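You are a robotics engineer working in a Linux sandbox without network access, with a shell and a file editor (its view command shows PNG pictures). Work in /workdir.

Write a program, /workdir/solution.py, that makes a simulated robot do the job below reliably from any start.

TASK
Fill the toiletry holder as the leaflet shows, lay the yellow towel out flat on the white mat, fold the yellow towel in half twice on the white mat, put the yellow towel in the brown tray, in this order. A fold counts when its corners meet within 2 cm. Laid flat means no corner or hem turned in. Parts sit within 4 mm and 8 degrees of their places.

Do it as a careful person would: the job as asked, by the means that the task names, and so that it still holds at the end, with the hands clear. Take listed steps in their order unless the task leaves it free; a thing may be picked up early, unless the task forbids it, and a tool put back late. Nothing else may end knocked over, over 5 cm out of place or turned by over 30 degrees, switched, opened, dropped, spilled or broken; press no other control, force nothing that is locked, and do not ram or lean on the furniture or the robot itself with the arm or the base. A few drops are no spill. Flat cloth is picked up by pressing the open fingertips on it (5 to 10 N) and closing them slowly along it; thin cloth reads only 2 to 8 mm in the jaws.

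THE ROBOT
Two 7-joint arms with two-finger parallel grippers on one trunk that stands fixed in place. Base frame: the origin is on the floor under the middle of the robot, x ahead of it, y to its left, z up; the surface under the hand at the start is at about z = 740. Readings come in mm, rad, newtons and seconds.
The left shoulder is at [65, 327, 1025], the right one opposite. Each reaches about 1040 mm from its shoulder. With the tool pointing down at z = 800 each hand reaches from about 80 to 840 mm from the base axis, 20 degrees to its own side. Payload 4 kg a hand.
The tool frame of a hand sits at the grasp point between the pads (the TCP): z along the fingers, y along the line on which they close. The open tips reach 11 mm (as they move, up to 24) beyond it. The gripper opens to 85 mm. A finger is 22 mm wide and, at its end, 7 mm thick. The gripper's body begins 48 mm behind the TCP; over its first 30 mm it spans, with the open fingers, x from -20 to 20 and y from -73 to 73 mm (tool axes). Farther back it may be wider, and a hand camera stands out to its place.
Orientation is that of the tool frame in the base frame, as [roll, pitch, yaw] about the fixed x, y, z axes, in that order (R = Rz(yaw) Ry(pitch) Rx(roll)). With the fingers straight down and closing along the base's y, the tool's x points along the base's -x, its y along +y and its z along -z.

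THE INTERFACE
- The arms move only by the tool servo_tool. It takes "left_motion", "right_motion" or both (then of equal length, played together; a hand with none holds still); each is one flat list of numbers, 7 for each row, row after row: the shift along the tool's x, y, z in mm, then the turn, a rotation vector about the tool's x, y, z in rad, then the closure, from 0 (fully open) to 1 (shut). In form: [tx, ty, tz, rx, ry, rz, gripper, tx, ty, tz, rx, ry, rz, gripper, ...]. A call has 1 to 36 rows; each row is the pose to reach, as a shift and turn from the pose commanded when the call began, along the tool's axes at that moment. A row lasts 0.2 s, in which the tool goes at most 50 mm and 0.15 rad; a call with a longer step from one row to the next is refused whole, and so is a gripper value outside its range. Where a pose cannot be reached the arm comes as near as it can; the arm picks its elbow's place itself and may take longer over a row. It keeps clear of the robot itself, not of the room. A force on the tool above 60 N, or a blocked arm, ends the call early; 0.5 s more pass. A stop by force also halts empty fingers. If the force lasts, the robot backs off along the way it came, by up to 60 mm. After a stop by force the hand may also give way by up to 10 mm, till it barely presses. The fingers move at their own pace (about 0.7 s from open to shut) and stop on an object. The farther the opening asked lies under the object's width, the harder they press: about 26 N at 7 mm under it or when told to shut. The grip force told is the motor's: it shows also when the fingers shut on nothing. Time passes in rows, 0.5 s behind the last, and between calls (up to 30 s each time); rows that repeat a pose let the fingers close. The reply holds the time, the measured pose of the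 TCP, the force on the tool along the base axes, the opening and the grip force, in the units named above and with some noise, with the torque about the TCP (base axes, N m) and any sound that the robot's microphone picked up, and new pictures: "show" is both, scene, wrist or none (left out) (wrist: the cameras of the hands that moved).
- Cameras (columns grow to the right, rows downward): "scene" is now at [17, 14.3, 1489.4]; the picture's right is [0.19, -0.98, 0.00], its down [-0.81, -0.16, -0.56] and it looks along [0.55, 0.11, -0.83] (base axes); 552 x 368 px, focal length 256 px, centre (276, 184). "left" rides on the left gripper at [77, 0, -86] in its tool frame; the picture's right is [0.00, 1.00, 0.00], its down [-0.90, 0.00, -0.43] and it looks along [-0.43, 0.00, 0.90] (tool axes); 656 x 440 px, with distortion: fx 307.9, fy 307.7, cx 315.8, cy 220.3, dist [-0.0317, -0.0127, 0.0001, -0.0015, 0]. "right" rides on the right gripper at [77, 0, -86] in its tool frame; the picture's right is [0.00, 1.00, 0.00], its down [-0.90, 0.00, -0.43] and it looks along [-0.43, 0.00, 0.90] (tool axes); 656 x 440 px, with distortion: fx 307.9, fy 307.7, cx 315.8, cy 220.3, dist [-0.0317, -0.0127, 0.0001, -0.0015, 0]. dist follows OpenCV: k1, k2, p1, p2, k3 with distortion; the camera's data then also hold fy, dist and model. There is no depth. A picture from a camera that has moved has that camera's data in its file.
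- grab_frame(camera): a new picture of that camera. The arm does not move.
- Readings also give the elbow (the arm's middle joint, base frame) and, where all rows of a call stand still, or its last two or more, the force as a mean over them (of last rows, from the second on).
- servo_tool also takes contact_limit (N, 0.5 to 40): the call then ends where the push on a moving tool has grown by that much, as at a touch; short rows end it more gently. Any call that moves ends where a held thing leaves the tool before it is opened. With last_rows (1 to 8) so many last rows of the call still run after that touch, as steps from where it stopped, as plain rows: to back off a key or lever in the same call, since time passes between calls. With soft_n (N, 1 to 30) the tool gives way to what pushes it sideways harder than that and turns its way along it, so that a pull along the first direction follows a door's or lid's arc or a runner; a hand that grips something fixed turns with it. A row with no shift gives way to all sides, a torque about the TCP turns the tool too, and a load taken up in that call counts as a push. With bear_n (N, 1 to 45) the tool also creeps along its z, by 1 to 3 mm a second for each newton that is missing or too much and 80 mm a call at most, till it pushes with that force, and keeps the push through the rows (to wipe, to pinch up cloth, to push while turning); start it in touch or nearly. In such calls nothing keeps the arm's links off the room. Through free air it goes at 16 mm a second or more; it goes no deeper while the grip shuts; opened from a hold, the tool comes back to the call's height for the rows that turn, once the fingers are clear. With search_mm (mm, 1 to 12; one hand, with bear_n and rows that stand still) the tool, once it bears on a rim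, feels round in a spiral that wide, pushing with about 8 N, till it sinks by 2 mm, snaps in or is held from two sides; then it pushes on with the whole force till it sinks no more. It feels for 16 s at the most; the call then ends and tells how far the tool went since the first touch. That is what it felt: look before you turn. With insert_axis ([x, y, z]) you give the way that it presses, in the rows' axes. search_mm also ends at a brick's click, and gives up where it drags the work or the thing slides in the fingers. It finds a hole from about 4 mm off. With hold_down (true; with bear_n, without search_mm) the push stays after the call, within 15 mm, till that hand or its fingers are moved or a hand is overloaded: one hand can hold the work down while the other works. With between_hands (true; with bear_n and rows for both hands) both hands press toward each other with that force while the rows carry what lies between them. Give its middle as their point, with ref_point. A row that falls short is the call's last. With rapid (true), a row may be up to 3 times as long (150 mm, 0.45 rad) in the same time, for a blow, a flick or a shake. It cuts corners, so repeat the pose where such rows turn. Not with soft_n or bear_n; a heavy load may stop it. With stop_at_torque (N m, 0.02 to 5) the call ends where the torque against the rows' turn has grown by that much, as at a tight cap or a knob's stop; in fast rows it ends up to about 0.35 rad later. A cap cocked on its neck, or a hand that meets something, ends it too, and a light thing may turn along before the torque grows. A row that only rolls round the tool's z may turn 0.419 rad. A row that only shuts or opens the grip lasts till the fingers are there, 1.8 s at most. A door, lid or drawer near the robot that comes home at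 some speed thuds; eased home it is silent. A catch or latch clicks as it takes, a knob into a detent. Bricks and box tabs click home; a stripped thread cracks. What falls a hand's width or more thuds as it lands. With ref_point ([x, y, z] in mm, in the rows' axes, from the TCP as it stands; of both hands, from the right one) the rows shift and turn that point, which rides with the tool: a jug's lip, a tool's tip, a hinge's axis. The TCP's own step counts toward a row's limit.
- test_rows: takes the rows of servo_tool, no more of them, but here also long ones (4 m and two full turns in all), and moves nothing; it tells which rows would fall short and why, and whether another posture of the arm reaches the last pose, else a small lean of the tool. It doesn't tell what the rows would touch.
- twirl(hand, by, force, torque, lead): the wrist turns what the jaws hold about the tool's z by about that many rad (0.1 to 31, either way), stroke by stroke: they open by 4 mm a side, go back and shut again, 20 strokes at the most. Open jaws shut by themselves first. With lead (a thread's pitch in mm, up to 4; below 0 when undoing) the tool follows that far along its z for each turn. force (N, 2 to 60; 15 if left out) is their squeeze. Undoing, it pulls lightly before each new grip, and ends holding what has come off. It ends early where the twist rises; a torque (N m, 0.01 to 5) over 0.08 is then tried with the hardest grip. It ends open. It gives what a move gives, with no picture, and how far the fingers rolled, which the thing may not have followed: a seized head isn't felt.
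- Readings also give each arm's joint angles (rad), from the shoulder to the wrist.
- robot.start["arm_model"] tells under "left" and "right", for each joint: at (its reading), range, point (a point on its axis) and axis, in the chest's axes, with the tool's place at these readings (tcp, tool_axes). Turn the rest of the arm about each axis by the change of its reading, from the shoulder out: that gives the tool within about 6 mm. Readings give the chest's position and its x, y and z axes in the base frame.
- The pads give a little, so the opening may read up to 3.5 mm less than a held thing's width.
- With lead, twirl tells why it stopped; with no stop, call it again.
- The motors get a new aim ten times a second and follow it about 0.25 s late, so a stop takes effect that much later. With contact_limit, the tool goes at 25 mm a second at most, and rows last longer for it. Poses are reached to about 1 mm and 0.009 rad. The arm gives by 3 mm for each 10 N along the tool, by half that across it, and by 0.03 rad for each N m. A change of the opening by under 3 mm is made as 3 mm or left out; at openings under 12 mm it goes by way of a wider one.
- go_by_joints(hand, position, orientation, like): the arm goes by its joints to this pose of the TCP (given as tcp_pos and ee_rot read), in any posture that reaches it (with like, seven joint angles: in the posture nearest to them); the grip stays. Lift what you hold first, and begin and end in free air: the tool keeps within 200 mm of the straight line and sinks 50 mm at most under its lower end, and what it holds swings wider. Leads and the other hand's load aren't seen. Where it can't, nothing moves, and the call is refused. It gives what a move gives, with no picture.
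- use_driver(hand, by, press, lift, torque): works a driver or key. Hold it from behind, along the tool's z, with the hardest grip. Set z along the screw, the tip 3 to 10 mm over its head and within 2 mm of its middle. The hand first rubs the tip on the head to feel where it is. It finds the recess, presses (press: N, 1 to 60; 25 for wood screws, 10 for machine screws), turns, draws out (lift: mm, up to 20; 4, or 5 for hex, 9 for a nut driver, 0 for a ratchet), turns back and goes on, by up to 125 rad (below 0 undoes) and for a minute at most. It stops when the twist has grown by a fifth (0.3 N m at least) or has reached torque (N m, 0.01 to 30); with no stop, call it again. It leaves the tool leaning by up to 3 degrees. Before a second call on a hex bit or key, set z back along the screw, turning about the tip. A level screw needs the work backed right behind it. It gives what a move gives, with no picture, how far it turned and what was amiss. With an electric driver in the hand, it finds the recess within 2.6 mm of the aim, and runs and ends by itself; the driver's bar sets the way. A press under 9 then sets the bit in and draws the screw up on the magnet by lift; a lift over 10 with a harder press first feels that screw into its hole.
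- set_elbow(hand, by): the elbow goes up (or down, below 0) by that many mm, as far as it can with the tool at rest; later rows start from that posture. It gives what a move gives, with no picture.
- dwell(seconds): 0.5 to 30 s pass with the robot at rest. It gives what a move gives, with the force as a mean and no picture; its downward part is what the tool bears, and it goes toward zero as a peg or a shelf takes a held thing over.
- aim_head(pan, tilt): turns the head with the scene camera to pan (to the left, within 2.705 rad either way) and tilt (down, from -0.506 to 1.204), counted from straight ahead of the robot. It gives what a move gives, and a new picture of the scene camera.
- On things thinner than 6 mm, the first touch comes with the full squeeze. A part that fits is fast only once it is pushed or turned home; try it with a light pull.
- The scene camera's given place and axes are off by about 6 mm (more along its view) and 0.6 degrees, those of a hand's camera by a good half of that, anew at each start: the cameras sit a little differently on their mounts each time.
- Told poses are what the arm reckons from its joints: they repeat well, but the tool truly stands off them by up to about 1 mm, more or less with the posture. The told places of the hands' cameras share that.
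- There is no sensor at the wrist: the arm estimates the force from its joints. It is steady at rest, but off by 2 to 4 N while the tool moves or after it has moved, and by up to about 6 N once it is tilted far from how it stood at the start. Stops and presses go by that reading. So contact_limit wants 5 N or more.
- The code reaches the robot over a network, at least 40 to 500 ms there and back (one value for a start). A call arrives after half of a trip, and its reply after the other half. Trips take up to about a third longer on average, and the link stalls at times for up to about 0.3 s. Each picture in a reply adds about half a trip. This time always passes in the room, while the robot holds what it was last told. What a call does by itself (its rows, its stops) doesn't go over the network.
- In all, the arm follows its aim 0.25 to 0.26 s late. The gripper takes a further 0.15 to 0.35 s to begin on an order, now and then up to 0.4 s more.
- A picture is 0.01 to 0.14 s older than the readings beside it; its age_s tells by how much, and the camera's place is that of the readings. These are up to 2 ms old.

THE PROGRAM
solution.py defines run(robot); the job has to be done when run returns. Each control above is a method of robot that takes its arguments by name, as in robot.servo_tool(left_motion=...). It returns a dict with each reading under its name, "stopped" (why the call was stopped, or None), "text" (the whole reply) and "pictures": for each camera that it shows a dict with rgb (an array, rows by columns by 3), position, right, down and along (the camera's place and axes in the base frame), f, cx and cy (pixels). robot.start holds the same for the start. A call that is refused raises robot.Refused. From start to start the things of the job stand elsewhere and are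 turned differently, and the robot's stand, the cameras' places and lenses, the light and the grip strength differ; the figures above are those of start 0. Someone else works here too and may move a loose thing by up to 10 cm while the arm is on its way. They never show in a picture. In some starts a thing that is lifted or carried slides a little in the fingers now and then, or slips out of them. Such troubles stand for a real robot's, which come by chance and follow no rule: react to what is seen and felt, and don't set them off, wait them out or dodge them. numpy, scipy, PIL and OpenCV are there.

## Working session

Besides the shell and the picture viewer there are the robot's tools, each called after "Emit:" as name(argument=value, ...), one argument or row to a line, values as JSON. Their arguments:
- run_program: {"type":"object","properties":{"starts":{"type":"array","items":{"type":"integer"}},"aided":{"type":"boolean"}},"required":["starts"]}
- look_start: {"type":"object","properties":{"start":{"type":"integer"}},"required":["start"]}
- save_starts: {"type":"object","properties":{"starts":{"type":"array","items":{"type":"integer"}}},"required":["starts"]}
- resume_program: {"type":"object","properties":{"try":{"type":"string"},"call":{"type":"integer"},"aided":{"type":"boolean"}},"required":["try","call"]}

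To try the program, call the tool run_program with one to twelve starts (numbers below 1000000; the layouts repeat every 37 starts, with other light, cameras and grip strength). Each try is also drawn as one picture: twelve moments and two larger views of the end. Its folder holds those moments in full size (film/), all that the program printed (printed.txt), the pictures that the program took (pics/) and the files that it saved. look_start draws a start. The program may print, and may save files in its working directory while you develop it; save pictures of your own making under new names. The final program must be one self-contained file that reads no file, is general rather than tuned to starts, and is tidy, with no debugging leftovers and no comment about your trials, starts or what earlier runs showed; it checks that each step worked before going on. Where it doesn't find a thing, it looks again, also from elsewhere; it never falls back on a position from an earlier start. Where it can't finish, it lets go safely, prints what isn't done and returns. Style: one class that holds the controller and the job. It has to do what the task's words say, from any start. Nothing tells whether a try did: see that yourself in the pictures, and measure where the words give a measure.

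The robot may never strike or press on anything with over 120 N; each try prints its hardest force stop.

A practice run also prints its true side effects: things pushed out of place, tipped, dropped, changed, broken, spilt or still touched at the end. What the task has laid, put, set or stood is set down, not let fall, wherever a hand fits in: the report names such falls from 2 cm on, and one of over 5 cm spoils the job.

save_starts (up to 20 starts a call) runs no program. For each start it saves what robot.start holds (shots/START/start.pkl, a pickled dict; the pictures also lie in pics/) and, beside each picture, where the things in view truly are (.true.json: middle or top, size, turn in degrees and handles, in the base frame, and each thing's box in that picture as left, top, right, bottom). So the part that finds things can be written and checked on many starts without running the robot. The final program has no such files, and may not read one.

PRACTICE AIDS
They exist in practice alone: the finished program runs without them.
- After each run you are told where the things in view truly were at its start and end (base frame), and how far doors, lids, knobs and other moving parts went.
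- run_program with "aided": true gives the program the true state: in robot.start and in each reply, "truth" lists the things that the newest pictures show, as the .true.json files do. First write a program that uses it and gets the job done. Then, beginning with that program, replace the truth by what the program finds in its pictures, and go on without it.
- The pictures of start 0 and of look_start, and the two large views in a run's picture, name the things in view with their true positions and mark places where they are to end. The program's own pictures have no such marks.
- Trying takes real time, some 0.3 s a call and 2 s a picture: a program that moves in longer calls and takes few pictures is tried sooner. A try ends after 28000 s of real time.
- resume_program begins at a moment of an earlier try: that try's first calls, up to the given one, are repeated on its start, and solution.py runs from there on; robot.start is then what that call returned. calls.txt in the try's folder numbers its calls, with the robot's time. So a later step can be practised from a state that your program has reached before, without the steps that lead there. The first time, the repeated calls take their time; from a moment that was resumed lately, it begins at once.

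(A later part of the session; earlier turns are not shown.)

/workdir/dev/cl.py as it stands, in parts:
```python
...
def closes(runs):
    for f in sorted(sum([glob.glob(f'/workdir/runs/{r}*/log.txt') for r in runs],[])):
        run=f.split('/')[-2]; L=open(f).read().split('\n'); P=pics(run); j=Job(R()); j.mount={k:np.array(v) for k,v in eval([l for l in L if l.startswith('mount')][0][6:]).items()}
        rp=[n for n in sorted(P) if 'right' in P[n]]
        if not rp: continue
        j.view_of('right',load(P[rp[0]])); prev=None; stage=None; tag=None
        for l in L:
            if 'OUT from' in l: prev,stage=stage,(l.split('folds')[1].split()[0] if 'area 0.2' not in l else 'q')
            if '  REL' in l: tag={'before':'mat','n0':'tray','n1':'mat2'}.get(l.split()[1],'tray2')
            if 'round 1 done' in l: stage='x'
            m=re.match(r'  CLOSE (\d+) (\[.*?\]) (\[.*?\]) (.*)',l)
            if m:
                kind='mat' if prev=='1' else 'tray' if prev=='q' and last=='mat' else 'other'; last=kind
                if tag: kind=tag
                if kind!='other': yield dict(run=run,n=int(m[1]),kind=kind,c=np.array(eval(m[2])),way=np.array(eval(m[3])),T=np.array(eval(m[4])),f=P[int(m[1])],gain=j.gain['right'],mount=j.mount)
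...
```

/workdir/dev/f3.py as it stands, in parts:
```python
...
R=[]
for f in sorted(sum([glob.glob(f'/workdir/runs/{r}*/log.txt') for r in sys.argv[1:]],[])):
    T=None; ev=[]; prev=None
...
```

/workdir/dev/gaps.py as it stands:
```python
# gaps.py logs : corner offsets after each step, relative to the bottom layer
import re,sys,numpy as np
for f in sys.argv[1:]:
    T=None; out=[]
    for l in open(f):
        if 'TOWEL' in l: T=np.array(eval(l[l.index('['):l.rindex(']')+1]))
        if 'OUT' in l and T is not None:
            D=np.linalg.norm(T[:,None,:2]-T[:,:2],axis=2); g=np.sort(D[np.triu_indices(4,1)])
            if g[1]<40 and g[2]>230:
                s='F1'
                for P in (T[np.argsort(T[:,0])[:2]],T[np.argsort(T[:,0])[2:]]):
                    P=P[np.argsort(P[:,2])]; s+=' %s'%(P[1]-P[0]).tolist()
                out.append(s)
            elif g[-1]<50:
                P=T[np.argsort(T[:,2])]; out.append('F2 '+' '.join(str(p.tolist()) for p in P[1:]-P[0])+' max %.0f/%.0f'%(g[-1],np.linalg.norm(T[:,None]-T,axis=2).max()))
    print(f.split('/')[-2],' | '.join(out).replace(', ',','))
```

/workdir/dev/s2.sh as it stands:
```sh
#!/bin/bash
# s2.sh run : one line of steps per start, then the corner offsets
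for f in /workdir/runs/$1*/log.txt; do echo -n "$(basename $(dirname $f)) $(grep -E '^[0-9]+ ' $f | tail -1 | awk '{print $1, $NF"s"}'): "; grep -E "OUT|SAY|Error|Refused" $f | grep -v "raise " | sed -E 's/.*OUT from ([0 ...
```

Emit:
run_program(
  starts=[106,89,91,87,74,88,105,76,83,95,109,82],
  aided=true,
)

```text
start 106: the program ran to its end; ended at 274 s after 96 calls; force stops 0; side effects: none; picture: runs/093_start106/film.png
truly, at the start (base frame, mm): toiletry holder middle [420.0, 353.0, 754.0], turned -87.0 degrees; orange hair wash bottle middle [651.0, 363.0, 783.0], turned 106.0 degrees; green hair balm bottle middle [467.0, 553.0, 783.0], turned -112.0 degrees; blue shower gel bottle middle [577.0, 322.0, 783.0], turned -17.0 degrees; purple hand cream bottle middle [594.0, 498.0, 783.0], turned -144.0 degrees; red bath foam bottle middle [597.0, 423.0, 783.0], turned 147.0 degrees; pink soap bar middle [521.0, 348.0, 762.0], turned 90.0 degrees; yellow towel middle [431.0, -339.0, 752.0], its own corners [[353.0, -234.0, 743.0], [419.0, -512.0, 745.0], [502.0, -432.0, 743.0], [446.0, -172.0, 761.0]], 46% lying open; white mat top [530.0, 50.0, 742.0], turned -90.0 degrees; brown tray top [681.0, -248.0, 745.0], turned -87.0 degrees; brown tray middle [681.0, -248.0, 752.0], turned -87.0 degrees
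truly, at the end (base frame, mm): toiletry holder middle [420.0, 353.0, 754.0], turned -87.0 degrees; orange hair wash bottle middle [651.0, 363.0, 783.0], turned 106.0 degrees; blue shower gel bottle middle [577.0, 322.0, 783.0], turned -17.0 degrees; purple hand cream bottle middle [594.0, 498.0, 783.0], turned -144.0 degrees; red bath foam bottle middle [597.0, 423.0, 783.0], turned 147.0 degrees; pink soap bar middle [521.0, 348.0, 762.0], turned 90.0 degrees; yellow towel middle [613.0, -33.0, 755.0], its own corners [[683.0, -111.0, 755.0], [673.0, -97.0, 772.0], [667.0, -111.0, 745.0], [672.0, -109.0, 751.0]], 26% lying open; white mat top [530.0, 50.0, 742.0], turned -90.0 degrees; brown tray top [681.0, -248.0, 745.0], turned -87.0 degrees; brown tray middle [681.0, -248.0, 752.0], turned -87.0 degrees; toiletry leaflet middle [897.0, 147.0, 873.0], turned -109.0 degrees

start 89: the program ran to its end; ended at 323 s after 134 calls; force stops 0; side effects: none; picture: runs/093_start89/film.png
truly, at the start (base frame, mm): toiletry holder middle [428.0, 429.0, 754.0], turned -90.0 degrees; orange hair wash bottle middle [636.0, 419.0, 783.0], turned -100.0 degrees; green hair balm bottle middle [627.0, 528.0, 783.0], turned 58.0 degrees; blue shower gel bottle middle [472.0, 594.0, 783.0], turned -173.0 degrees; purple hand cream bottle middle [545.0, 438.0, 783.0], turned 58.0 degrees; red bath foam bottle middle [519.0, 645.0, 783.0], turned 0.0 degrees; pink soap bar middle [753.0, 546.0, 762.0], turned 63.0 degrees; yellow towel middle [434.0, -248.0, 752.0], its own corners [[364.0, -138.0, 743.0], [410.0, -420.0, 745.0], [498.0, -346.0, 743.0], [460.0, -83.0, 761.0]], 46% lying open; white mat top [530.0, 150.0, 742.0], turned -90.0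 degrees; brown tray top [671.0, -190.0, 745.0], turned -94.0 degrees
truly, at the end (base frame, mm): toiletry holder middle [428.0, 429.0, 754.0], turned -90.0 degrees; orange hair wash bottle middle [636.0, 419.0, 783.0], turned -100.0 degrees; green hair balm bottle middle [627.0, 528.0, 783.0], turned 58.0 degrees; blue shower gel bottle middle [472.0, 594.0, 783.0], turned -173.0 degrees; purple hand cream bottle middle [545.0, 438.0, 783.0], turned 58.0 degrees; red bath foam bottle middle [519.0, 645.0, 783.0], turned 0.0 degrees; pink soap bar middle [753.0, 546.0, 762.0], turned 63.0 degrees; yellow towel middle [661.0, -200.0, 762.0], its own corners [[659.0, -261.0, 787.0], [729.0, -275.0, 748.0], [749.0, -279.0, 765.0], [666.0, -257.0, 764.0]], 29% lying open; white mat top [530.0, 150.0, 742.0], turned -90.0 degrees; brown tray top [671.0, -190.0, 745.0], turned -94.0 degrees; brown tray middle [671.0, -190.0, 752.0], turned -94.0 degrees

start 91: the program ran to its end; ended at 346 s after 135 calls; force stops 0; side effects: none; picture: runs/093_start91/film.png
truly, at the start (base frame, mm): toiletry holder middle [408.0, 340.0, 754.0], turned 101.0 degrees; orange hair wash bottle middle [768.0, 417.0, 783.0], turned 165.0 degrees; green hair balm bottle middle [563.0, 334.0, 783.0], turned -52.0 degrees; blue shower gel bottle middle [710.0, 455.0, 783.0], turned -148.0 degrees; purple hand cream bottle middle [595.0, 426.0, 783.0], turned -89.0 degrees; red bath foam bottle middle [646.0, 314.0, 783.0], turned 71.0 degrees; pink soap bar middle [529.0, 453.0, 762.0], turned -173.0 degrees; yellow towel middle [440.0, -339.0, 752.0], its own corners [[367.0, -231.0, 743.0], [421.0, -511.0, 745.0], [507.0, -435.0, 743.0], [462.0,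 -173.0, 761.0]], 46% lying open; white mat top [530.0, 50.0, 742.0], turned -90.0 degrees; brown tray top [721.0, -252.0, 745.0], turned -80.0 degrees; brown tray middle [721.0, -252.0, 752.0], turned -80.0 degrees
truly, at the end (base frame, mm): toiletry holder middle [408.0, 340.0, 754.0], turned 101.0 degrees; orange hair wash bottle middle [768.0, 417.0, 783.0], turned 165.0 degrees; green hair balm bottle middle [563.0, 334.0, 783.0], turned -52.0 degrees; blue shower gel bottle middle [710.0, 455.0, 783.0], turned -148.0 degrees; purple hand cream bottle middle [595.0, 426.0, 783.0], turned -89.0 degrees; red bath foam bottle middle [646.0, 314.0, 783.0], turned 71.0 degrees; pink soap bar middle [529.0, 453.0, 762.0], turned -173.0 degrees; yellow towel middle [721.0, -253.0, 760.0], its own corners [[678.0, -347.0, 775.0], [832.0, -300.0, 751.0], [815.0, -312.0, 753.0], [723.0, -319.0, 768.0]], 33% lying open; white mat top [530.0, 50.0, 742.0], turned -90.0 degrees; brown tray top [721.0, -252.0, 745.0], turned -80.0 degrees; brown tray middle [721.0, -252.0, 752.0], turned -80.0 degrees

start 87: the program ran to its end; ended at 372 s after 136 calls; force stops 0; side effects: none; picture: runs/093_start87/film.png
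truly, at the start (base frame, mm): toiletry holder middle [513.0, 407.0, 754.0], turned -98.0 degrees; orange hair wash bottle middle [641.0, 356.0, 783.0], turned 107.0 degrees; green hair balm bottle middle [819.0, 445.0, 783.0], turned -117.0 degrees; blue shower gel bottle middle [527.0, 554.0, 783.0], turned 61.0 degrees; purple hand cream bottle middle [691.0, 610.0, 783.0], turned 122.0 degrees; red bath foam bottle middle [675.0, 451.0, 783.0], turned 0.0 degrees; pink soap bar middle [750.0, 410.0, 762.0], turned -107.0 degrees; yellow towel middle [466.0, -288.0, 752.0], its own corners [[386.0, -184.0, 743.0], [458.0, -461.0, 745.0], [539.0, -379.0, 743.0], [477.0, -121.0, 761.0]], 45% lying open; white mat top [580.0, 100.0, 742.0], turned -90.0 degrees; brown tray top [737.0, -224.0, 745.0], turned -90.0 degrees; brown tray middle [737.0, -224.0, 752.0], turned -90.0 degrees
truly, at the end (base frame, mm): toiletry holder middle [513.0, 407.0, 754.0], turned -98.0 degrees; orange hair wash bottle middle [641.0, 356.0, 783.0], turned 107.0 degrees; green hair balm bottle middle [819.0, 445.0, 783.0], turned -117.0 degrees; blue shower gel bottle middle [527.0, 554.0, 783.0], turned 61.0 degrees; purple hand cream bottle middle [691.0, 610.0, 783.0], turned 122.0 degrees; red bath foam bottle middle [675.0, 451.0, 783.0], turned 0.0 degrees; pink soap bar middle [750.0, 410.0, 762.0], turned -107.0 degrees; yellow towel middle [725.0, -233.0, 757.0], its own corners [[770.0, -292.0, 771.0], [815.0, -299.0, 748.0], [809.0, -301.0, 755.0], [790.0, -282.0, 760.0]], 31% lying open; white mat top [580.0, 100.0, 742.0], turned -90.0 degrees; brown tray top [737.0, -224.0, 745.0], turned -90.0 degrees; brown tray middle [737.0, -224.0, 752.0], turned -90.0 degrees

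start 74: the program ran to its end; ended at 345 s after 137 calls; force stops 0; side effects: none; picture: runs/093_start74/film.png
truly, at the start (base frame, mm): toiletry holder middle [435.0, 549.0, 754.0], turned -17.0 degrees; orange hair wash bottle middle [586.0, 602.0, 783.0], turned -42.0 degrees; green hair balm bottle middle [634.0, 525.0, 783.0], turned -119.0 degrees; blue shower gel bottle middle [673.0, 648.0, 783.0], turned 15.0 degrees; purple hand cream bottle middle [402.0, 429.0, 783.0], turned 156.0 degrees; red bath foam bottle middle [633.0, 399.0, 783.0], turned 165.0 degrees; pink soap bar middle [487.0, 404.0, 762.0], turned -100.0 degrees; yellow towel middle [440.0, -202.0, 752.0], its own corners [[359.0, -99.0, 743.0], [433.0, -375.0, 745.0], [514.0, -292.0, 743.0], [450.0, -35.0, 761.0]], 46% lying open; white mat top [530.0, 150.0, 742.0], turned -90.0 degrees; brown tray top [666.0, -171.0, 745.0], turned -71.0 degrees
truly, at the end (base frame, mm): toiletry holder middle [435.0, 549.0, 754.0], turned -17.0 degrees; orange hair wash bottle middle [586.0, 602.0, 783.0], turned -42.0 degrees; green hair balm bottle middle [634.0, 525.0, 783.0], turned -119.0 degrees; blue shower gel bottle middle [673.0, 648.0, 783.0], turned 15.0 degrees; purple hand cream bottle middle [402.0, 429.0, 783.0], turned 156.0 degrees; red bath foam bottle middle [633.0, 399.0, 783.0], turned 165.0 degrees; pink soap bar middle [487.0, 404.0, 762.0], turned -100.0 degrees; yellow towel middle [654.0, -192.0, 761.0], its own corners [[707.0, -244.0, 786.0], [727.0, -246.0, 748.0], [731.0, -247.0, 753.0], [720.0, -226.0, 759.0]], 28% lying open; white mat top [530.0, 150.0, 742.0], turned -90.0 degrees; brown tray top [666.0, -171.0, 745.0], turned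 -71.0 degrees; brown tray middle [666.0, -171.0, 752.0], turned -71.0 degrees

start 88: the program ran to its end; ended at 379 s after 151 calls; force stops 0; side effects: none; picture: runs/093_start88/film.png
truly, at the start (base frame, mm): toiletry holder middle [523.0, 421.0, 754.0], turned -83.0 degrees; orange hair wash bottle middle [664.0, 458.0, 783.0], turned 113.0 degrees; green hair balm bottle middle [774.0, 403.0, 783.0], turned -7.0 degrees; blue shower gel bottle middle [744.0, 457.0, 783.0], turned -14.0 degrees; purple hand cream bottle middle [793.0, 348.0, 783.0], turned -65.0 degrees; red bath foam bottle middle [495.0, 559.0, 783.0], turned -20.0 degrees; pink soap bar middle [720.0, 566.0, 762.0], turned -152.0 degrees; yellow towel middle [531.0, -249.0, 752.0], its own corners [[454.0, -143.0, 743.0], [518.0, -422.0, 745.0], [601.0, -342.0, 743.0], [547.0, -83.0, 761.0]], 46% lying open; white mat top [630.0, 100.0, 742.0], turned -90.0 degrees; brown tray top [749.0, -209.0, 745.0], turned -86.0 degrees; brown tray middle [749.0, -209.0, 752.0], turned -86.0 degrees
truly, at the end (base frame, mm): toiletry holder middle [523.0, 421.0, 754.0], turned -83.0 degrees; orange hair wash bottle middle [664.0, 458.0, 783.0], turned 113.0 degrees; green hair balm bottle middle [774.0, 403.0, 783.0], turned -7.0 degrees; blue shower gel bottle middle [744.0, 457.0, 783.0], turned -14.0 degrees; purple hand cream bottle middle [793.0, 348.0, 783.0], turned -65.0 degrees; red bath foam bottle middle [495.0, 559.0, 783.0], turned -20.0 degrees; pink soap bar middle [720.0, 566.0, 762.0], turned -152.0 degrees; yellow towel middle [720.0, -217.0, 769.0], its own corners [[770.0, -281.0, 772.0], [767.0, -272.0, 781.0], [762.0, -278.0, 789.0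], [743.0, -283.0, 801.0]], 19% lying open; white mat top [630.0, 100.0, 742.0], turned -90.0 degrees; brown tray top [749.0, -209.0, 745.0], turned -86.0 degrees; brown tray middle [749.0, -209.0, 752.0], turned -86.0 degrees

start 105: the program ran to its end; ended at 396 s after 155 calls; force stops 0; side effects: none; picture: runs/093_start105/film.png
truly, at the start (base frame, mm): toiletry holder middle [421.0, 450.0, 754.0], turned 88.0 degrees; orange hair wash bottle middle [652.0, 483.0, 783.0], turned 30.0 degrees; green hair balm bottle middle [447.0, 311.0, 783.0], turned 169.0 degrees; blue shower gel bottle middle [588.0, 315.0, 783.0], turned 78.0 degrees; purple hand cream bottle middle [518.0, 296.0, 783.0], turned -21.0 degrees; red bath foam bottle middle [535.0, 473.0, 783.0], turned 136.0 degrees; pink soap bar middle [693.0, 332.0, 762.0], turned -28.0 degrees; yellow towel middle [422.0, -315.0, 752.0], its own corners [[344.0, -210.0, 743.0], [410.0, -488.0, 745.0], [493.0, -408.0, 743.0], [437.0, -148.0, 761.0]], 46% lying open; white mat top [530.0, 50.0, 742.0], turned -90.0 degrees; brown tray top [760.0, -255.0, 745.0], turned -81.0 degrees
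truly, at the end (base frame, mm): toiletry holder middle [421.0, 450.0, 754.0], turned 88.0 degrees; orange hair wash bottle middle [652.0, 483.0, 783.0], turned 30.0 degrees; green hair balm bottle middle [447.0, 311.0, 783.0], turned 169.0 degrees; blue shower gel bottle middle [588.0, 315.0, 783.0], turned 78.0 degrees; purple hand cream bottle middle [518.0, 296.0, 783.0], turned -21.0 degrees; red bath foam bottle middle [535.0, 473.0, 783.0], turned 136.0 degrees; pink soap bar middle [693.0, 332.0, 762.0], turned -28.0 degrees; yellow towel middle [731.0, -267.0, 767.0], its own corners [[759.0, -330.0, 789.0], [736.0, -335.0, 788.0], [786.0, -328.0, 770.0], [775.0, -325.0, 785.0]], 21% lying open; white mat top [530.0, 50.0, 742.0], turned -90.0 degrees; brown tray top [760.0, -255.0, 745.0], turned -81.0 degrees; brown tray middle [760.0, -255.0, 752.0], turned -81.0 degrees

start 76: the program ran to its end; ended at 338 s after 138 calls; force stops 0; side effects: none; picture: runs/093_start76/film.png
truly, at the start (base frame, mm): toiletry holder middle [404.0, 402.0, 754.0], turned -101.0 degrees; orange hair wash bottle middle [669.0, 343.0, 783.0], turned 16.0 degrees; green hair balm bottle middle [597.0, 391.0, 783.0], turned 157.0 degrees; blue shower gel bottle middle [451.0, 589.0, 783.0], turned 10.0 degrees; purple hand cream bottle middle [576.0, 561.0, 783.0], turned -25.0 degrees; red bath foam bottle middle [680.0, 470.0, 783.0], turned -89.0 degrees; pink soap bar middle [505.0, 535.0, 762.0], turned 165.0 degrees; yellow towel middle [424.0, -325.0, 752.0], its own corners [[338.0, -226.0, 743.0], [426.0, -498.0, 745.0], [502.0, -411.0, 743.0], [425.0, -158.0, 761.0]], 46% lying open; white mat top [530.0, 100.0, 742.0], turned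 -90.0 degrees; brown tray top [691.0, -243.0, 745.0], turned -59.0 degrees; brown tray middle [691.0, -243.0, 752.0], turned -59.0 degrees; toiletry leaflet middle [881.0, 290.0, 873.0], turned -104.0 degrees
truly, at the end (base frame, mm): toiletry holder middle [404.0, 402.0, 754.0], turned -101.0 degrees; orange hair wash bottle middle [669.0, 343.0, 783.0], turned 16.0 degrees; green hair balm bottle middle [597.0, 391.0, 783.0], turned 157.0 degrees; blue shower gel bottle middle [451.0, 589.0, 783.0], turned 10.0 degrees; purple hand cream bottle middle [576.0, 561.0, 783.0], turned -25.0 degrees; red bath foam bottle middle [680.0, 470.0, 783.0], turned -89.0 degrees; pink soap bar middle [505.0, 535.0, 762.0], turned 165.0 degrees; yellow towel middle [687.0, -258.0, 756.0], its own corners [[750.0, -301.0, 766.0], [793.0, -290.0, 750.0], [792.0, -291.0, 758.0], [765.0, -282.0, 760.0]], 31% lying open; white mat top [530.0, 100.0, 742.0], turned -90.0 degrees; brown tray top [691.0, -243.0, 745.0], turned -59.0 degrees; brown tray middle [691.0, -243.0, 752.0], turned -59.0 degrees

start 83: the program ran to its end; ended at 339 s after 136 calls; force stops 0; side effects: none; picture: runs/093_start83/film.png
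truly, at the start (base frame, mm): toiletry holder middle [418.0, 437.0, 754.0], turned -96.0 degrees; orange hair wash bottle middle [522.0, 516.0, 783.0], turned 142.0 degrees; green hair balm bottle middle [669.0, 502.0, 783.0], turned 115.0 degrees; blue shower gel bottle middle [594.0, 389.0, 783.0], turned 134.0 degrees; purple hand cream bottle middle [441.0, 615.0, 783.0], turned -1.0 degrees; red bath foam bottle middle [586.0, 517.0, 783.0], turned -130.0 degrees; pink soap bar middle [681.0, 389.0, 762.0], turned -74.0 degrees; yellow towel middle [425.0, -203.0, 752.0], its own corners [[352.0, -94.0, 743.0], [405.0, -375.0, 745.0], [492.0, -299.0, 743.0], [447.0, -37.0, 761.0]], 46% lying open; white mat top [530.0, 150.0, 742.0], turned -90.0 degrees; brown tray top [666.0, -206.0, 745.0], turned -78.0 degrees; toiletry leaflet middle [873.0, 282.0, 873.0], turned -92.0 degrees
truly, at the end (base frame, mm): toiletry holder middle [418.0, 437.0, 754.0], turned -96.0 degrees; orange hair wash bottle middle [522.0, 516.0, 783.0], turned 142.0 degrees; green hair balm bottle middle [669.0, 502.0, 783.0], turned 115.0 degrees; blue shower gel bottle middle [594.0, 389.0, 783.0], turned 134.0 degrees; purple hand cream bottle middle [441.0, 615.0, 783.0], turned -1.0 degrees; red bath foam bottle middle [586.0, 517.0, 783.0], turned -130.0 degrees; pink soap bar middle [681.0, 389.0, 762.0], turned -74.0 degrees; yellow towel middle [660.0, -217.0, 761.0], its own corners [[711.0, -288.0, 787.0], [716.0, -272.0, 748.0], [741.0, -274.0, 748.0], [721.0, -271.0, 764.0]], 28% lying open; white mat top [530.0, 150.0, 742.0], turned -90.0 degrees; brown tray top [665.0, -206.0, 745.0], turned -78.0 degrees; brown tray middle [665.0, -206.0, 752.0], turned -78.0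 degrees

start 95: the program ran to its end; ended at 349 s after 137 calls; force stops 0; side effects: none; picture: runs/093_start95/film.png
truly, at the start (base frame, mm): toiletry holder middle [472.0, 393.0, 754.0], turned -96.0 degrees; orange hair wash bottle middle [641.0, 417.0, 783.0], turned -169.0 degrees; green hair balm bottle middle [615.0, 336.0, 783.0], turned 86.0 degrees; blue shower gel bottle middle [605.0, 508.0, 783.0], turned -123.0 degrees; purple hand cream bottle middle [739.0, 406.0, 783.0], turned 136.0 degrees; red bath foam bottle middle [695.0, 338.0, 783.0], turned -13.0 degrees; pink soap bar middle [395.0, 562.0, 762.0], turned -61.0 degrees; yellow towel middle [431.0, -338.0, 752.0], its own corners [[345.0, -239.0, 743.0], [433.0, -511.0, 745.0], [509.0, -424.0, 743.0], [432.0, -171.0, 761.0]], 46% lying open; white mat top [530.0, 100.0, 742.0], turned -90.0 degrees; brown tray top [672.0, -241.0, 745.0], turned -99.0 degrees
truly, at the end (base frame, mm): toiletry holder middle [472.0, 393.0, 754.0], turned -96.0 degrees; orange hair wash bottle middle [641.0, 417.0, 783.0], turned -169.0 degrees; green hair balm bottle middle [615.0, 336.0, 783.0], turned 86.0 degrees; blue shower gel bottle middle [605.0, 508.0, 783.0], turned -123.0 degrees; purple hand cream bottle middle [739.0, 406.0, 783.0], turned 136.0 degrees; red bath foam bottle middle [695.0, 338.0, 783.0], turned -13.0 degrees; pink soap bar middle [395.0, 562.0, 762.0], turned -61.0 degrees; yellow towel middle [659.0, -248.0, 761.0], its own corners [[680.0, -319.0, 778.0], [733.0, -322.0, 749.0], [720.0, -332.0, 765.0], [684.0, -316.0, 762.0]], 27% lying open; white mat top [530.0, 100.0, 742.0], turned -90.0 degrees; brown tray top [671.0, -241.0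, 745.0], turned -99.0 degrees; brown tray middle [671.0, -241.0, 752.0], turned -99.0 degrees

start 109: the program ran to its end; ended at 375 s after 136 calls; force stops 0; side effects: none; picture: runs/093_start109/film.png
truly, at the start (base frame, mm): toiletry holder middle [425.0, 440.0, 754.0], turned -99.0 degrees; orange hair wash bottle middle [548.0, 530.0, 783.0], turned 176.0 degrees; green hair balm bottle middle [608.0, 460.0, 783.0], turned 1.0 degrees; blue shower gel bottle middle [584.0, 343.0, 783.0], turned -89.0 degrees; purple hand cream bottle middle [529.0, 325.0, 783.0], turned -92.0 degrees; red bath foam bottle middle [665.0, 367.0, 783.0], turned 81.0 degrees; pink soap bar middle [675.0, 496.0, 762.0], turned -179.0 degrees; yellow towel middle [433.0, -266.0, 752.0], its own corners [[343.0, -170.0, 743.0], [442.0, -439.0, 745.0], [514.0, -349.0, 743.0], [428.0, -99.0, 761.0]], 46% lying open; white mat top [530.0, 100.0, 742.0], turned -90.0 degrees; brown tray top [657.0, -218.0, 745.0], turned -81.0 degrees; toiletry leaflet middle [883.0, 355.0, 873.0], turned -103.0 degrees
truly, at the end (base frame, mm): toiletry holder middle [425.0, 440.0, 754.0], turned -99.0 degrees; orange hair wash bottle middle [548.0, 530.0, 783.0], turned 176.0 degrees; green hair balm bottle middle [608.0, 460.0, 783.0], turned 1.0 degrees; blue shower gel bottle middle [584.0, 343.0, 783.0], turned -89.0 degrees; purple hand cream bottle middle [529.0, 325.0, 783.0], turned -92.0 degrees; red bath foam bottle middle [665.0, 367.0, 783.0], turned 81.0 degrees; pink soap bar middle [675.0, 496.0, 762.0], turned -179.0 degrees; yellow towel middle [687.0, -218.0, 767.0], its own corners [[715.0, -282.0, 793.0], [712.0, -279.0, 748.0], [743.0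, -282.0, 774.0], [726.0, -270.0, 789.0]], 21% lying open; white mat top [530.0, 100.0, 742.0], turned -90.0 degrees; brown tray top [656.0, -218.0, 745.0], turned -81.0 degrees; brown tray middle [656.0, -218.0, 752.0], turned -81.0 degrees

start 82: the program ran to its end; ended at 320 s after 134 calls; force stops 0; side effects: none; picture: runs/093_start82/film.png
truly, at the start (base frame, mm): toiletry holder middle [527.0, 390.0, 754.0], turned -89.0 degrees; orange hair wash bottle middle [679.0, 474.0, 783.0], turned 176.0 degrees; green hair balm bottle middle [790.0, 437.0, 783.0], turned -39.0 degrees; blue shower gel bottle middle [728.0, 362.0, 783.0], turned -169.0 degrees; purple hand cream bottle middle [483.0, 523.0, 783.0], turned -46.0 degrees; red bath foam bottle middle [658.0, 397.0, 783.0], turned -168.0 degrees; pink soap bar middle [667.0, 322.0, 762.0], turned -55.0 degrees; yellow towel middle [524.0, -274.0, 752.0], its own corners [[444.0, -170.0, 743.0], [515.0, -447.0, 745.0], [597.0, -365.0, 743.0], [536.0, -107.0, 761.0]], 45% lying open; white mat top [630.0, 100.0, 742.0], turned -90.0 degrees; brown tray top [757.0, -203.0, 745.0], turned -91.0 degrees; brown tray middle [757.0, -203.0, 752.0], turned -91.0 degrees
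truly, at the end (base frame, mm): toiletry holder middle [527.0, 390.0, 754.0], turned -89.0 degrees; orange hair wash bottle middle [679.0, 474.0, 783.0], turned 176.0 degrees; green hair balm bottle middle [790.0, 437.0, 783.0], turned -39.0 degrees; blue shower gel bottle middle [728.0, 362.0, 783.0], turned -169.0 degrees; purple hand cream bottle middle [483.0, 523.0, 783.0], turned -46.0 degrees; red bath foam bottle middle [658.0, 397.0, 783.0], turned -168.0 degrees; pink soap bar middle [667.0, 322.0, 762.0], turned -55.0 degrees; yellow towel middle [725.0, -206.0, 764.0], its own corners [[770.0, -281.0, 764.0], [792.0, -265.0, 748.0], [794.0, -268.0, 754.0], [783.0, -271.0, 759.0]], 22% lying open; white mat top [630.0, 100.0, 742.0], turned -90.0 degrees; brown tray top [756.0, -203.0, 745.0], turned -91.0 degrees; brown tray middle [756.0, -203.0, 752.0], turned -91.0 degrees
```

```bash
cd /workdir; dev/s2.sh 093 | head -12 | cut -c1-260; python3 dev/f3.py 093 | cut -c1-60; grep -E "STEP|REL" runs/093*/log.txt | sed 's/runs\/093_start//; s/\/log.txt//' | cut -c1-130
```

```text
093_start105 155 1275s: 22:0.43,163x329,- 41:0.80,301x252,- 60:0.97,296x295,0 79:0.50,307x150,1 98:0.26,156x153,2 118:0.20,133x160,- 124:0.25,153x154,2 143:0.19,115x171,- 149:0.23,163x161,- !out of time 
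093_start106 96 853s: 20:0.43,164x329,- 37:0.79,294x257,- 56:0.96,295x293,0 76:0.50,301x149,1 !out of time 
093_start109 136 1215s: 20:0.43,164x330,- 38:0.97,295x295,0 58:0.51,306x150,1 77:0.25,151x150,2 97:0.18,116x160,- 103:0.27,156x155,2 122:0.19,122x164,- 128:0.21,124x164,- !out of time 
093_start74 137 1128s: 22:0.43,164x330,- 40:0.97,296x296,0 61:0.51,305x150,1 80:0.26,154x152,2 100:0.21,129x162,- 106:0.28,165x154,- 125:0.22,133x174,- 131:0.27,177x163,- !out of time 
093_start76 138 1204s: 20:0.43,164x329,- 40:0.97,297x295,0 60:0.51,305x149,1 81:0.25,154x151,2 101:0.19,131x157,- 107:0.28,163x156,2 126:0.25,147x166,- 132:0.30,182x160,- !out of time 
093_start82 134 1050s: 20:0.43,164x329,- 38:0.97,298x299,0 58:0.52,306x152,1 77:0.25,150x152,2 97:0.20,127x162,- 103:0.22,126x163,- 122:0.18,120x157,- 128:0.23,136x160,- !out of time 
093_start83 136 1059s: 22:0.43,158x340,- 40:0.97,298x294,0 60:0.51,302x152,1 79:0.25,154x151,2 99:0.19,129x157,- 105:0.28,168x153,- 124:0.25,156x168,- 130:0.28,168x166,- !out of time 
093_start87 136 1165s: 20:0.43,163x329,- 40:0.97,297x298,0 60:0.51,304x151,1 79:0.26,155x151,2 99:0.19,130x160,- 105:0.28,167x155,- 124:0.22,135x165,- 130:0.30,180x165,- !out of time 
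093_start88 151 1271s: 20:0.43,164x330,- 37:0.85,296x290,- 56:0.97,296x295,0 75:0.50,309x145,1 94:0.26,156x148,2 114:0.18,126x167,- 120:0.23,145x153,- 139:0.17,115x165,- 145:0.19,117x163,- !out of time 
093_start89 134 1011s: 22:0.43,164x328,- 39:0.96,294x295,0 58:0.51,303x149,1 77:0.25,153x150,2 97:0.19,125x161,- 103:0.27,162x155,2 122:0.21,131x165,- 128:0.29,179x167,- !out of time 
093_start91 135 1166s: 20:0.43,163x329,- 39:0.96,295x296,0 59:0.51,305x148,1 78:0.25,147x152,2 98:0.18,118x161,- 104:0.21,120x169,- 123:0.16,92x177,- 129:0.33,211x167,- !out of time 
093_start95 137 1099s: 20:0.43,164x329,- 41:0.97,297x299,0 61:0.51,305x149,1 80:0.25,151x151,2 100:0.18,121x159,- 106:0.27,161x153,2 125:0.23,151x161,- 131:0.27,171x157,- !out of time 
93:105 Nb=1 x421 w 7.2  6.1  4.3  4.3 z 6 F10| pre -14,-10, 
93:87 Nb=0 x462 w 7.6  7.6  4.3  4.3 z 6 F11| pre -14,-16, -
93:76 Nb=0 x419 w 6.8  6.4  4.4  4.4 z 6 F11| pre -15,-14, -
93:74 Nb=0 x414 w 7.2  7.2  4.5  4.5 z 7 F10| pre -14,-18, -
93:83 Nb=0 x422 w 8.1  8.1  4.8  4.8 z 6 F11| pre -15,-13, -
93:88 Nb=3 x494 w 6.3  6.3  5.9  5.9 z 7 F10| pre -10,-12, -
93:109 Nb=0 x417 w 7.7  6.8  6.4  6.4 z 6 F10| pre -15,-13, 
93:89 Nb=0 x419 w 8.1  7.6  6.4  6.4 z 7 F10| pre -13,-17, -
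93:95 Nb=0 x420 w 9.7  7.9  6.4  6.4 z 6 F10| pre -16,-17, -
93:91 Nb=0 x415 w 7.6  7.6  7.2  7.2 z 6 F10| pre -15,-16, -
93:82 Nb=0 x509 w 8.9  8.9  7.3  7.3 z 6 F11| pre -13,-16,  
105:  REL before box [156.0, 153.0] [[-9, 2], [-15, 7], [-9, 8]] [13, 23, 5, 11] max 16
105:  STEP A [[-4, 5], [-3, 4], [-2, 8]] max 8
105:  REL n0 tray box [153.0, 154.0] [[-9, 3], [-4, 0], [-4, 6]] [19, 28, 8, 14] max 9
105:  STEP C [[-11, -1], [11, 3], [4, 7]] max 22
105:  REL n2 tray box [163.0, 161.0] [[-24, 0], [27, -4], [17, 1]] [49, 48, 30, 45] max 50
109:  REL before box [151.0, 150.0] [[-5, -1], [-5, -1], [4, 0]] [16, 30, 5, 10] max 9
109:  STEP A [[-6, -2], [7, -1], [10, 1]] max 16
109:  REL n0 tray box [156.0, 155.0] [[-6, -3], [18, -2], [10, -2]] [19, 26, 8, 14] max 25
109:  STEP C [[-5, -13], [-15, -12], [16, -14]] max 31
109:  REL n2 tray box [124.0, 164.0] [[-13, -10], [-16, -6], [14, -15]] [49, 53, 8, 34] max 31
74:  REL before box [154.0, 152.0] [[-22, -5], [-3, -1], [5, -2]] [18, 22, 5, 11] max 27
74:  STEP A [[-5, -5], [0, -3], [6, -3]] max 11
74:  REL n0 tray box [165.0, 154.0] [[-16, -6], [11, -3], [13, -5]] [21, 24, 8, 15] max 29
74:  STEP C [[-8, -19], [0, -20], [6, -20]] max 21
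74:  REL n2 tray box [177.0, 163.0] [[-18, -13], [0, -21], [3, -23]] [19, 46, 8, 13] max 24
76:  REL before box [154.0, 151.0] [[-10, 0], [0, 0], [9, 0]] [21, 24, 5, 10] max 19
76:  STEP A [[-14, -8], [-1, -2], [3, -2]] max 18
76:  REL n0 tray box [163.0, 156.0] [[-13, -2], [7, -6], [8, -8]] [22, 27, 8, 14] max 21
76:  STEP C [[-14, -19], [15, -4], [17, -4]] max 34
76:  REL n2 tray box [182.0, 160.0] [[-22, -11], [22, -19], [21, -19]] [20, 26, 10, 18] max 44
82:  REL before box [150.0, 152.0] [[-6, -4], [-5, 2], [6, 1]] [17, 20, 5, 11] max 13
82:  STEP A [[-1, -4], [-9, -4], [-3, -4]] max 10
82:  REL n0 tray box [126.0, 163.0] [[-4, -4], [-2, -2], [4, -2]] [19, 26, 8, 12] max 8
82:  STEP C [[-8, -6], [-2, 1], [3, -2]] max 12
82:  REL n2 tray box [136.0, 160.0] [[-13, -10], [9, 6], [11, 3]] [19, 24, 8, 14] max 27
83:  REL before box [154.0, 151.0] [[-19, 0], [-6, -1], [4, 0]] [16, 22, 5, 10] max 23
83:  STEP A [[-17, -3], [-3, -4], [2, -5]] max 19
83:  REL n0 tray box [168.0, 153.0] [[-16, -3], [15, -5], [15, -6]] [20, 25, 8, 14] max 31
83:  STEP C [[-21, -15], [7, 2], [28, 6]] max 53
83:  REL n2 tray box [168.0, 166.0] [[-11, -16], [-5, -1], [20, -5]] [24, 47, 8, 8] max 33
87:  REL before box [155.0, 151.0] [[-20, -4], [-4, -2], [5, -2]] [17, 20, 5, 11] max 25
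87:  STEP A [[-13, -4], [2, -4], [10, 2]] max 24
87:  REL n0 tray box [167.0, 155.0] [[-14, -6], [9, -7], [9, -7]] [21, 24, 8, 17] max 23
87:  STEP C [[-23, -12], [12, -20], [7, -18]] max 36
87:  REL n2 tray box [180.0, 165.0] [[-20, -9], [24, -18], [18, -20]] [20, 31, 8, 15] max 46
88:  REL before box [156.0, 148.0] [[-13, 2], [-7, 4], [0, 6]] [17, 26, 5, 11] max 14
88:  STEP A [[-9, 4], [-3, -1], [3, 6]] max 12
88:  REL n0 tray box [145.0, 153.0] [[-5, 3], [-6, -4], [2, 7]] [17, 32, 8, 11] max 13
88:  STEP C [[-16, -3], [8, -5], [5, 5]] max 24
88:  REL n2 tray box [117.0, 163.0] [[-19, -3], [8, -4], [6, 5]] [49, 61, 32, 41] max 27
89:  REL before box [153.0, 150.0] [[-16, 1], [-6, -3], [2, -2]] [17, 25, 5, 11] max 18
89:  STEP A [[-8, 0], [-6, -5], [-1, -6]] max 9
89:  REL n0 tray box [162.0, 155.0] [[-12, -4], [0, -6], [2, -8]] [19, 26, 8, 14] max 15
89:  STEP C [[-24, -1], [11, -16], [44, -21]] max 71
89:  REL n2 tray box [179.0, 167.0] [[-7, -4], [64, -14], [84, -17]] [24, 47, 8, 25] max 92
91:  REL before box [147.0, 152.0] [[-4, -3], [-6, 1], [3, 1]] [17, 28, 5, 11] max 9
91:  STEP A [[-6, -7], [0, -5], [6, 0]] max 14
91:  REL n0 tray box [120.0, 169.0] [[-11, -13], [14, 1], [12, 4]] [27, 42, 8, 17] max 29
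91:  STEP C [[-14, -15], [13, 4], [8, 2]] max 33
91:  REL n2 tray box [211.0, 167.0] [[-50, -18], [111, -4], [91, -12]] [28, 35, 11, 13] max 161
95:  REL before box [151.0, 151.0] [[-9, -3], [-7, 0], [1, -1]] [18, 33, 5, 11] max 10
95:  STEP A [[-3, 0], [-1, 3], [11, 0]] max 14
95:  REL n0 tray box [161.0, 153.0] [[-9, -3], [18, -2], [9, -3]] [20, 31, 8, 16] max 27
95:  STEP C [[-9, -3], [-12, -5], [31, -11]] max 43
95:  REL n2 tray box [171.0, 157.0] [[-3, -4], [49, 2], [38, -10]] [22, 38, 9, 25] max 53Exception ignored on flushing sys.stdout:
BrokenPipeError: [Errno 32] Broken pipe
```

```bash
cd /workdir; sed -i "s/'n1':'mat2'}/'n1':'mat2'}/" dev/cl.py; python3 dev/cl.py mat 076 078 080 082 090 091 093; cp /tmp/g.py dev/g.py; python3 dev/g.py | cut -c1-1500
```

```text
210
mat 9/7/6 9/5/8 9/9/11 10/9/42 10/4/5 10/6/7 10/6/8 10/10/12 10/10/11 10/3/4 10/7/9 11/10/13 11/9/9 11/7/3 11/5/3 11/9/11 11/8/10 13/12/45 13/10/12 13/9/41 14/7/9 14/13/17 14/5/7 14/6/8 14/8/10 15/5/7 15/14/17 15/14/16 15/9/10 15/12/15 16/12/40 16/8/10 16/16/18 16/6/7 16/9/11 16/11/12 16/16/19 16/16/18 16/9/10 17/17/18 17/15/17 17/17/19 17/17/19 17/17/21 17/9/12 17/11/14 17/12/15 18/15/18 18/18/21 18/18/28 18/18/16 19/15/17 19/19/19 19/19/21 19/19/22 19/7/2 20/12/15 20/8/2 20/20/31 20/20/24 20/20/21 21/18/20 21/21/31 21/21/19 21/21/21 22/21/2 22/22/22 23/23/23 24/24/24 24/24/28 24/24/26 25/20/23 25/25/26 25/25/25 25/25/27 27/27/22 28/21/9 29/28/17 29/29/32 31/29/2 31/10/2 31/31/33 32/32/17 33/33/34 37/24/25 43/24/29 62/20/1 145/145/4 162/162/1
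tray 5/3/4 8/8/71 8/2/3 9/9/37 9/4/33 9/9/38 9/8/35 10/5/39 11/9/11 11/11/10 11/6/7 12/11/37 12/10/13 12/12/45 13/13/15 13/8/38 13/9/9 15/15/43 15/12/70 15/15/17 15/14/17 16/16/17 16/5/6 17/17/44 17/3/48 17/5/6 17/17/44 18/3/31 18/4/32 20/5/37 20/20/47 20/20/52 20/6/34 20/5/70 20/20/51 21/21/21 21/10/1 21/21/24 21/21/53 21/21/56 23/8/9 23/23/24 23/3/36 23/21/2 24/20/3 25/25/49 26/26/27 27/7/37 27/27/55 28/6/71 28/28/59 29/25/71 29/9/34 29/29/56 30/30/33 31/28/46 31/31/34 31/31/55 32/31/61 33/7/72 34/34/71 35/15/52 36/34/24 37/36/62 39/28/85 40/16/57 41/5/75 48/12/72 52/28/55 55/6/32 75/10/71 116/25/47 139/139/43 165/165/32
mat2 12/12/15 12/9/10 12/12/15 14/14/17 14/9/11 16/8/9 18/18/20 18/14/10 22/19/19 22/20/13 23/23/22 29/19/2
tray2 10/8/21 11/10/46 13/13/28 15/13/59 16/16/46 17/12/11 17/7/7 18/15/41 18/15/83 20/20/51 22/7/74 23/13/32 23/22/35 24/24/58 25/21/15 25/7/36 25/24/26 27/27/65 27/24/82 28/16/64 29/13/18 31/28/91 32/11/33 33/31/87 36/20/31 38/12/41 44/44/82 46/46/45 48/2/28 50/27/83 53/53/73 55/10/24 57/13/43 92/92/30 161/160/28
err [-89.4  -5.2   2.7  37.5  64.4] T [[-41.4  -9.2  -2.3  -0.5  87.6]
 [-46.8  -9.4  -2.   -0.5   9.6]]
```

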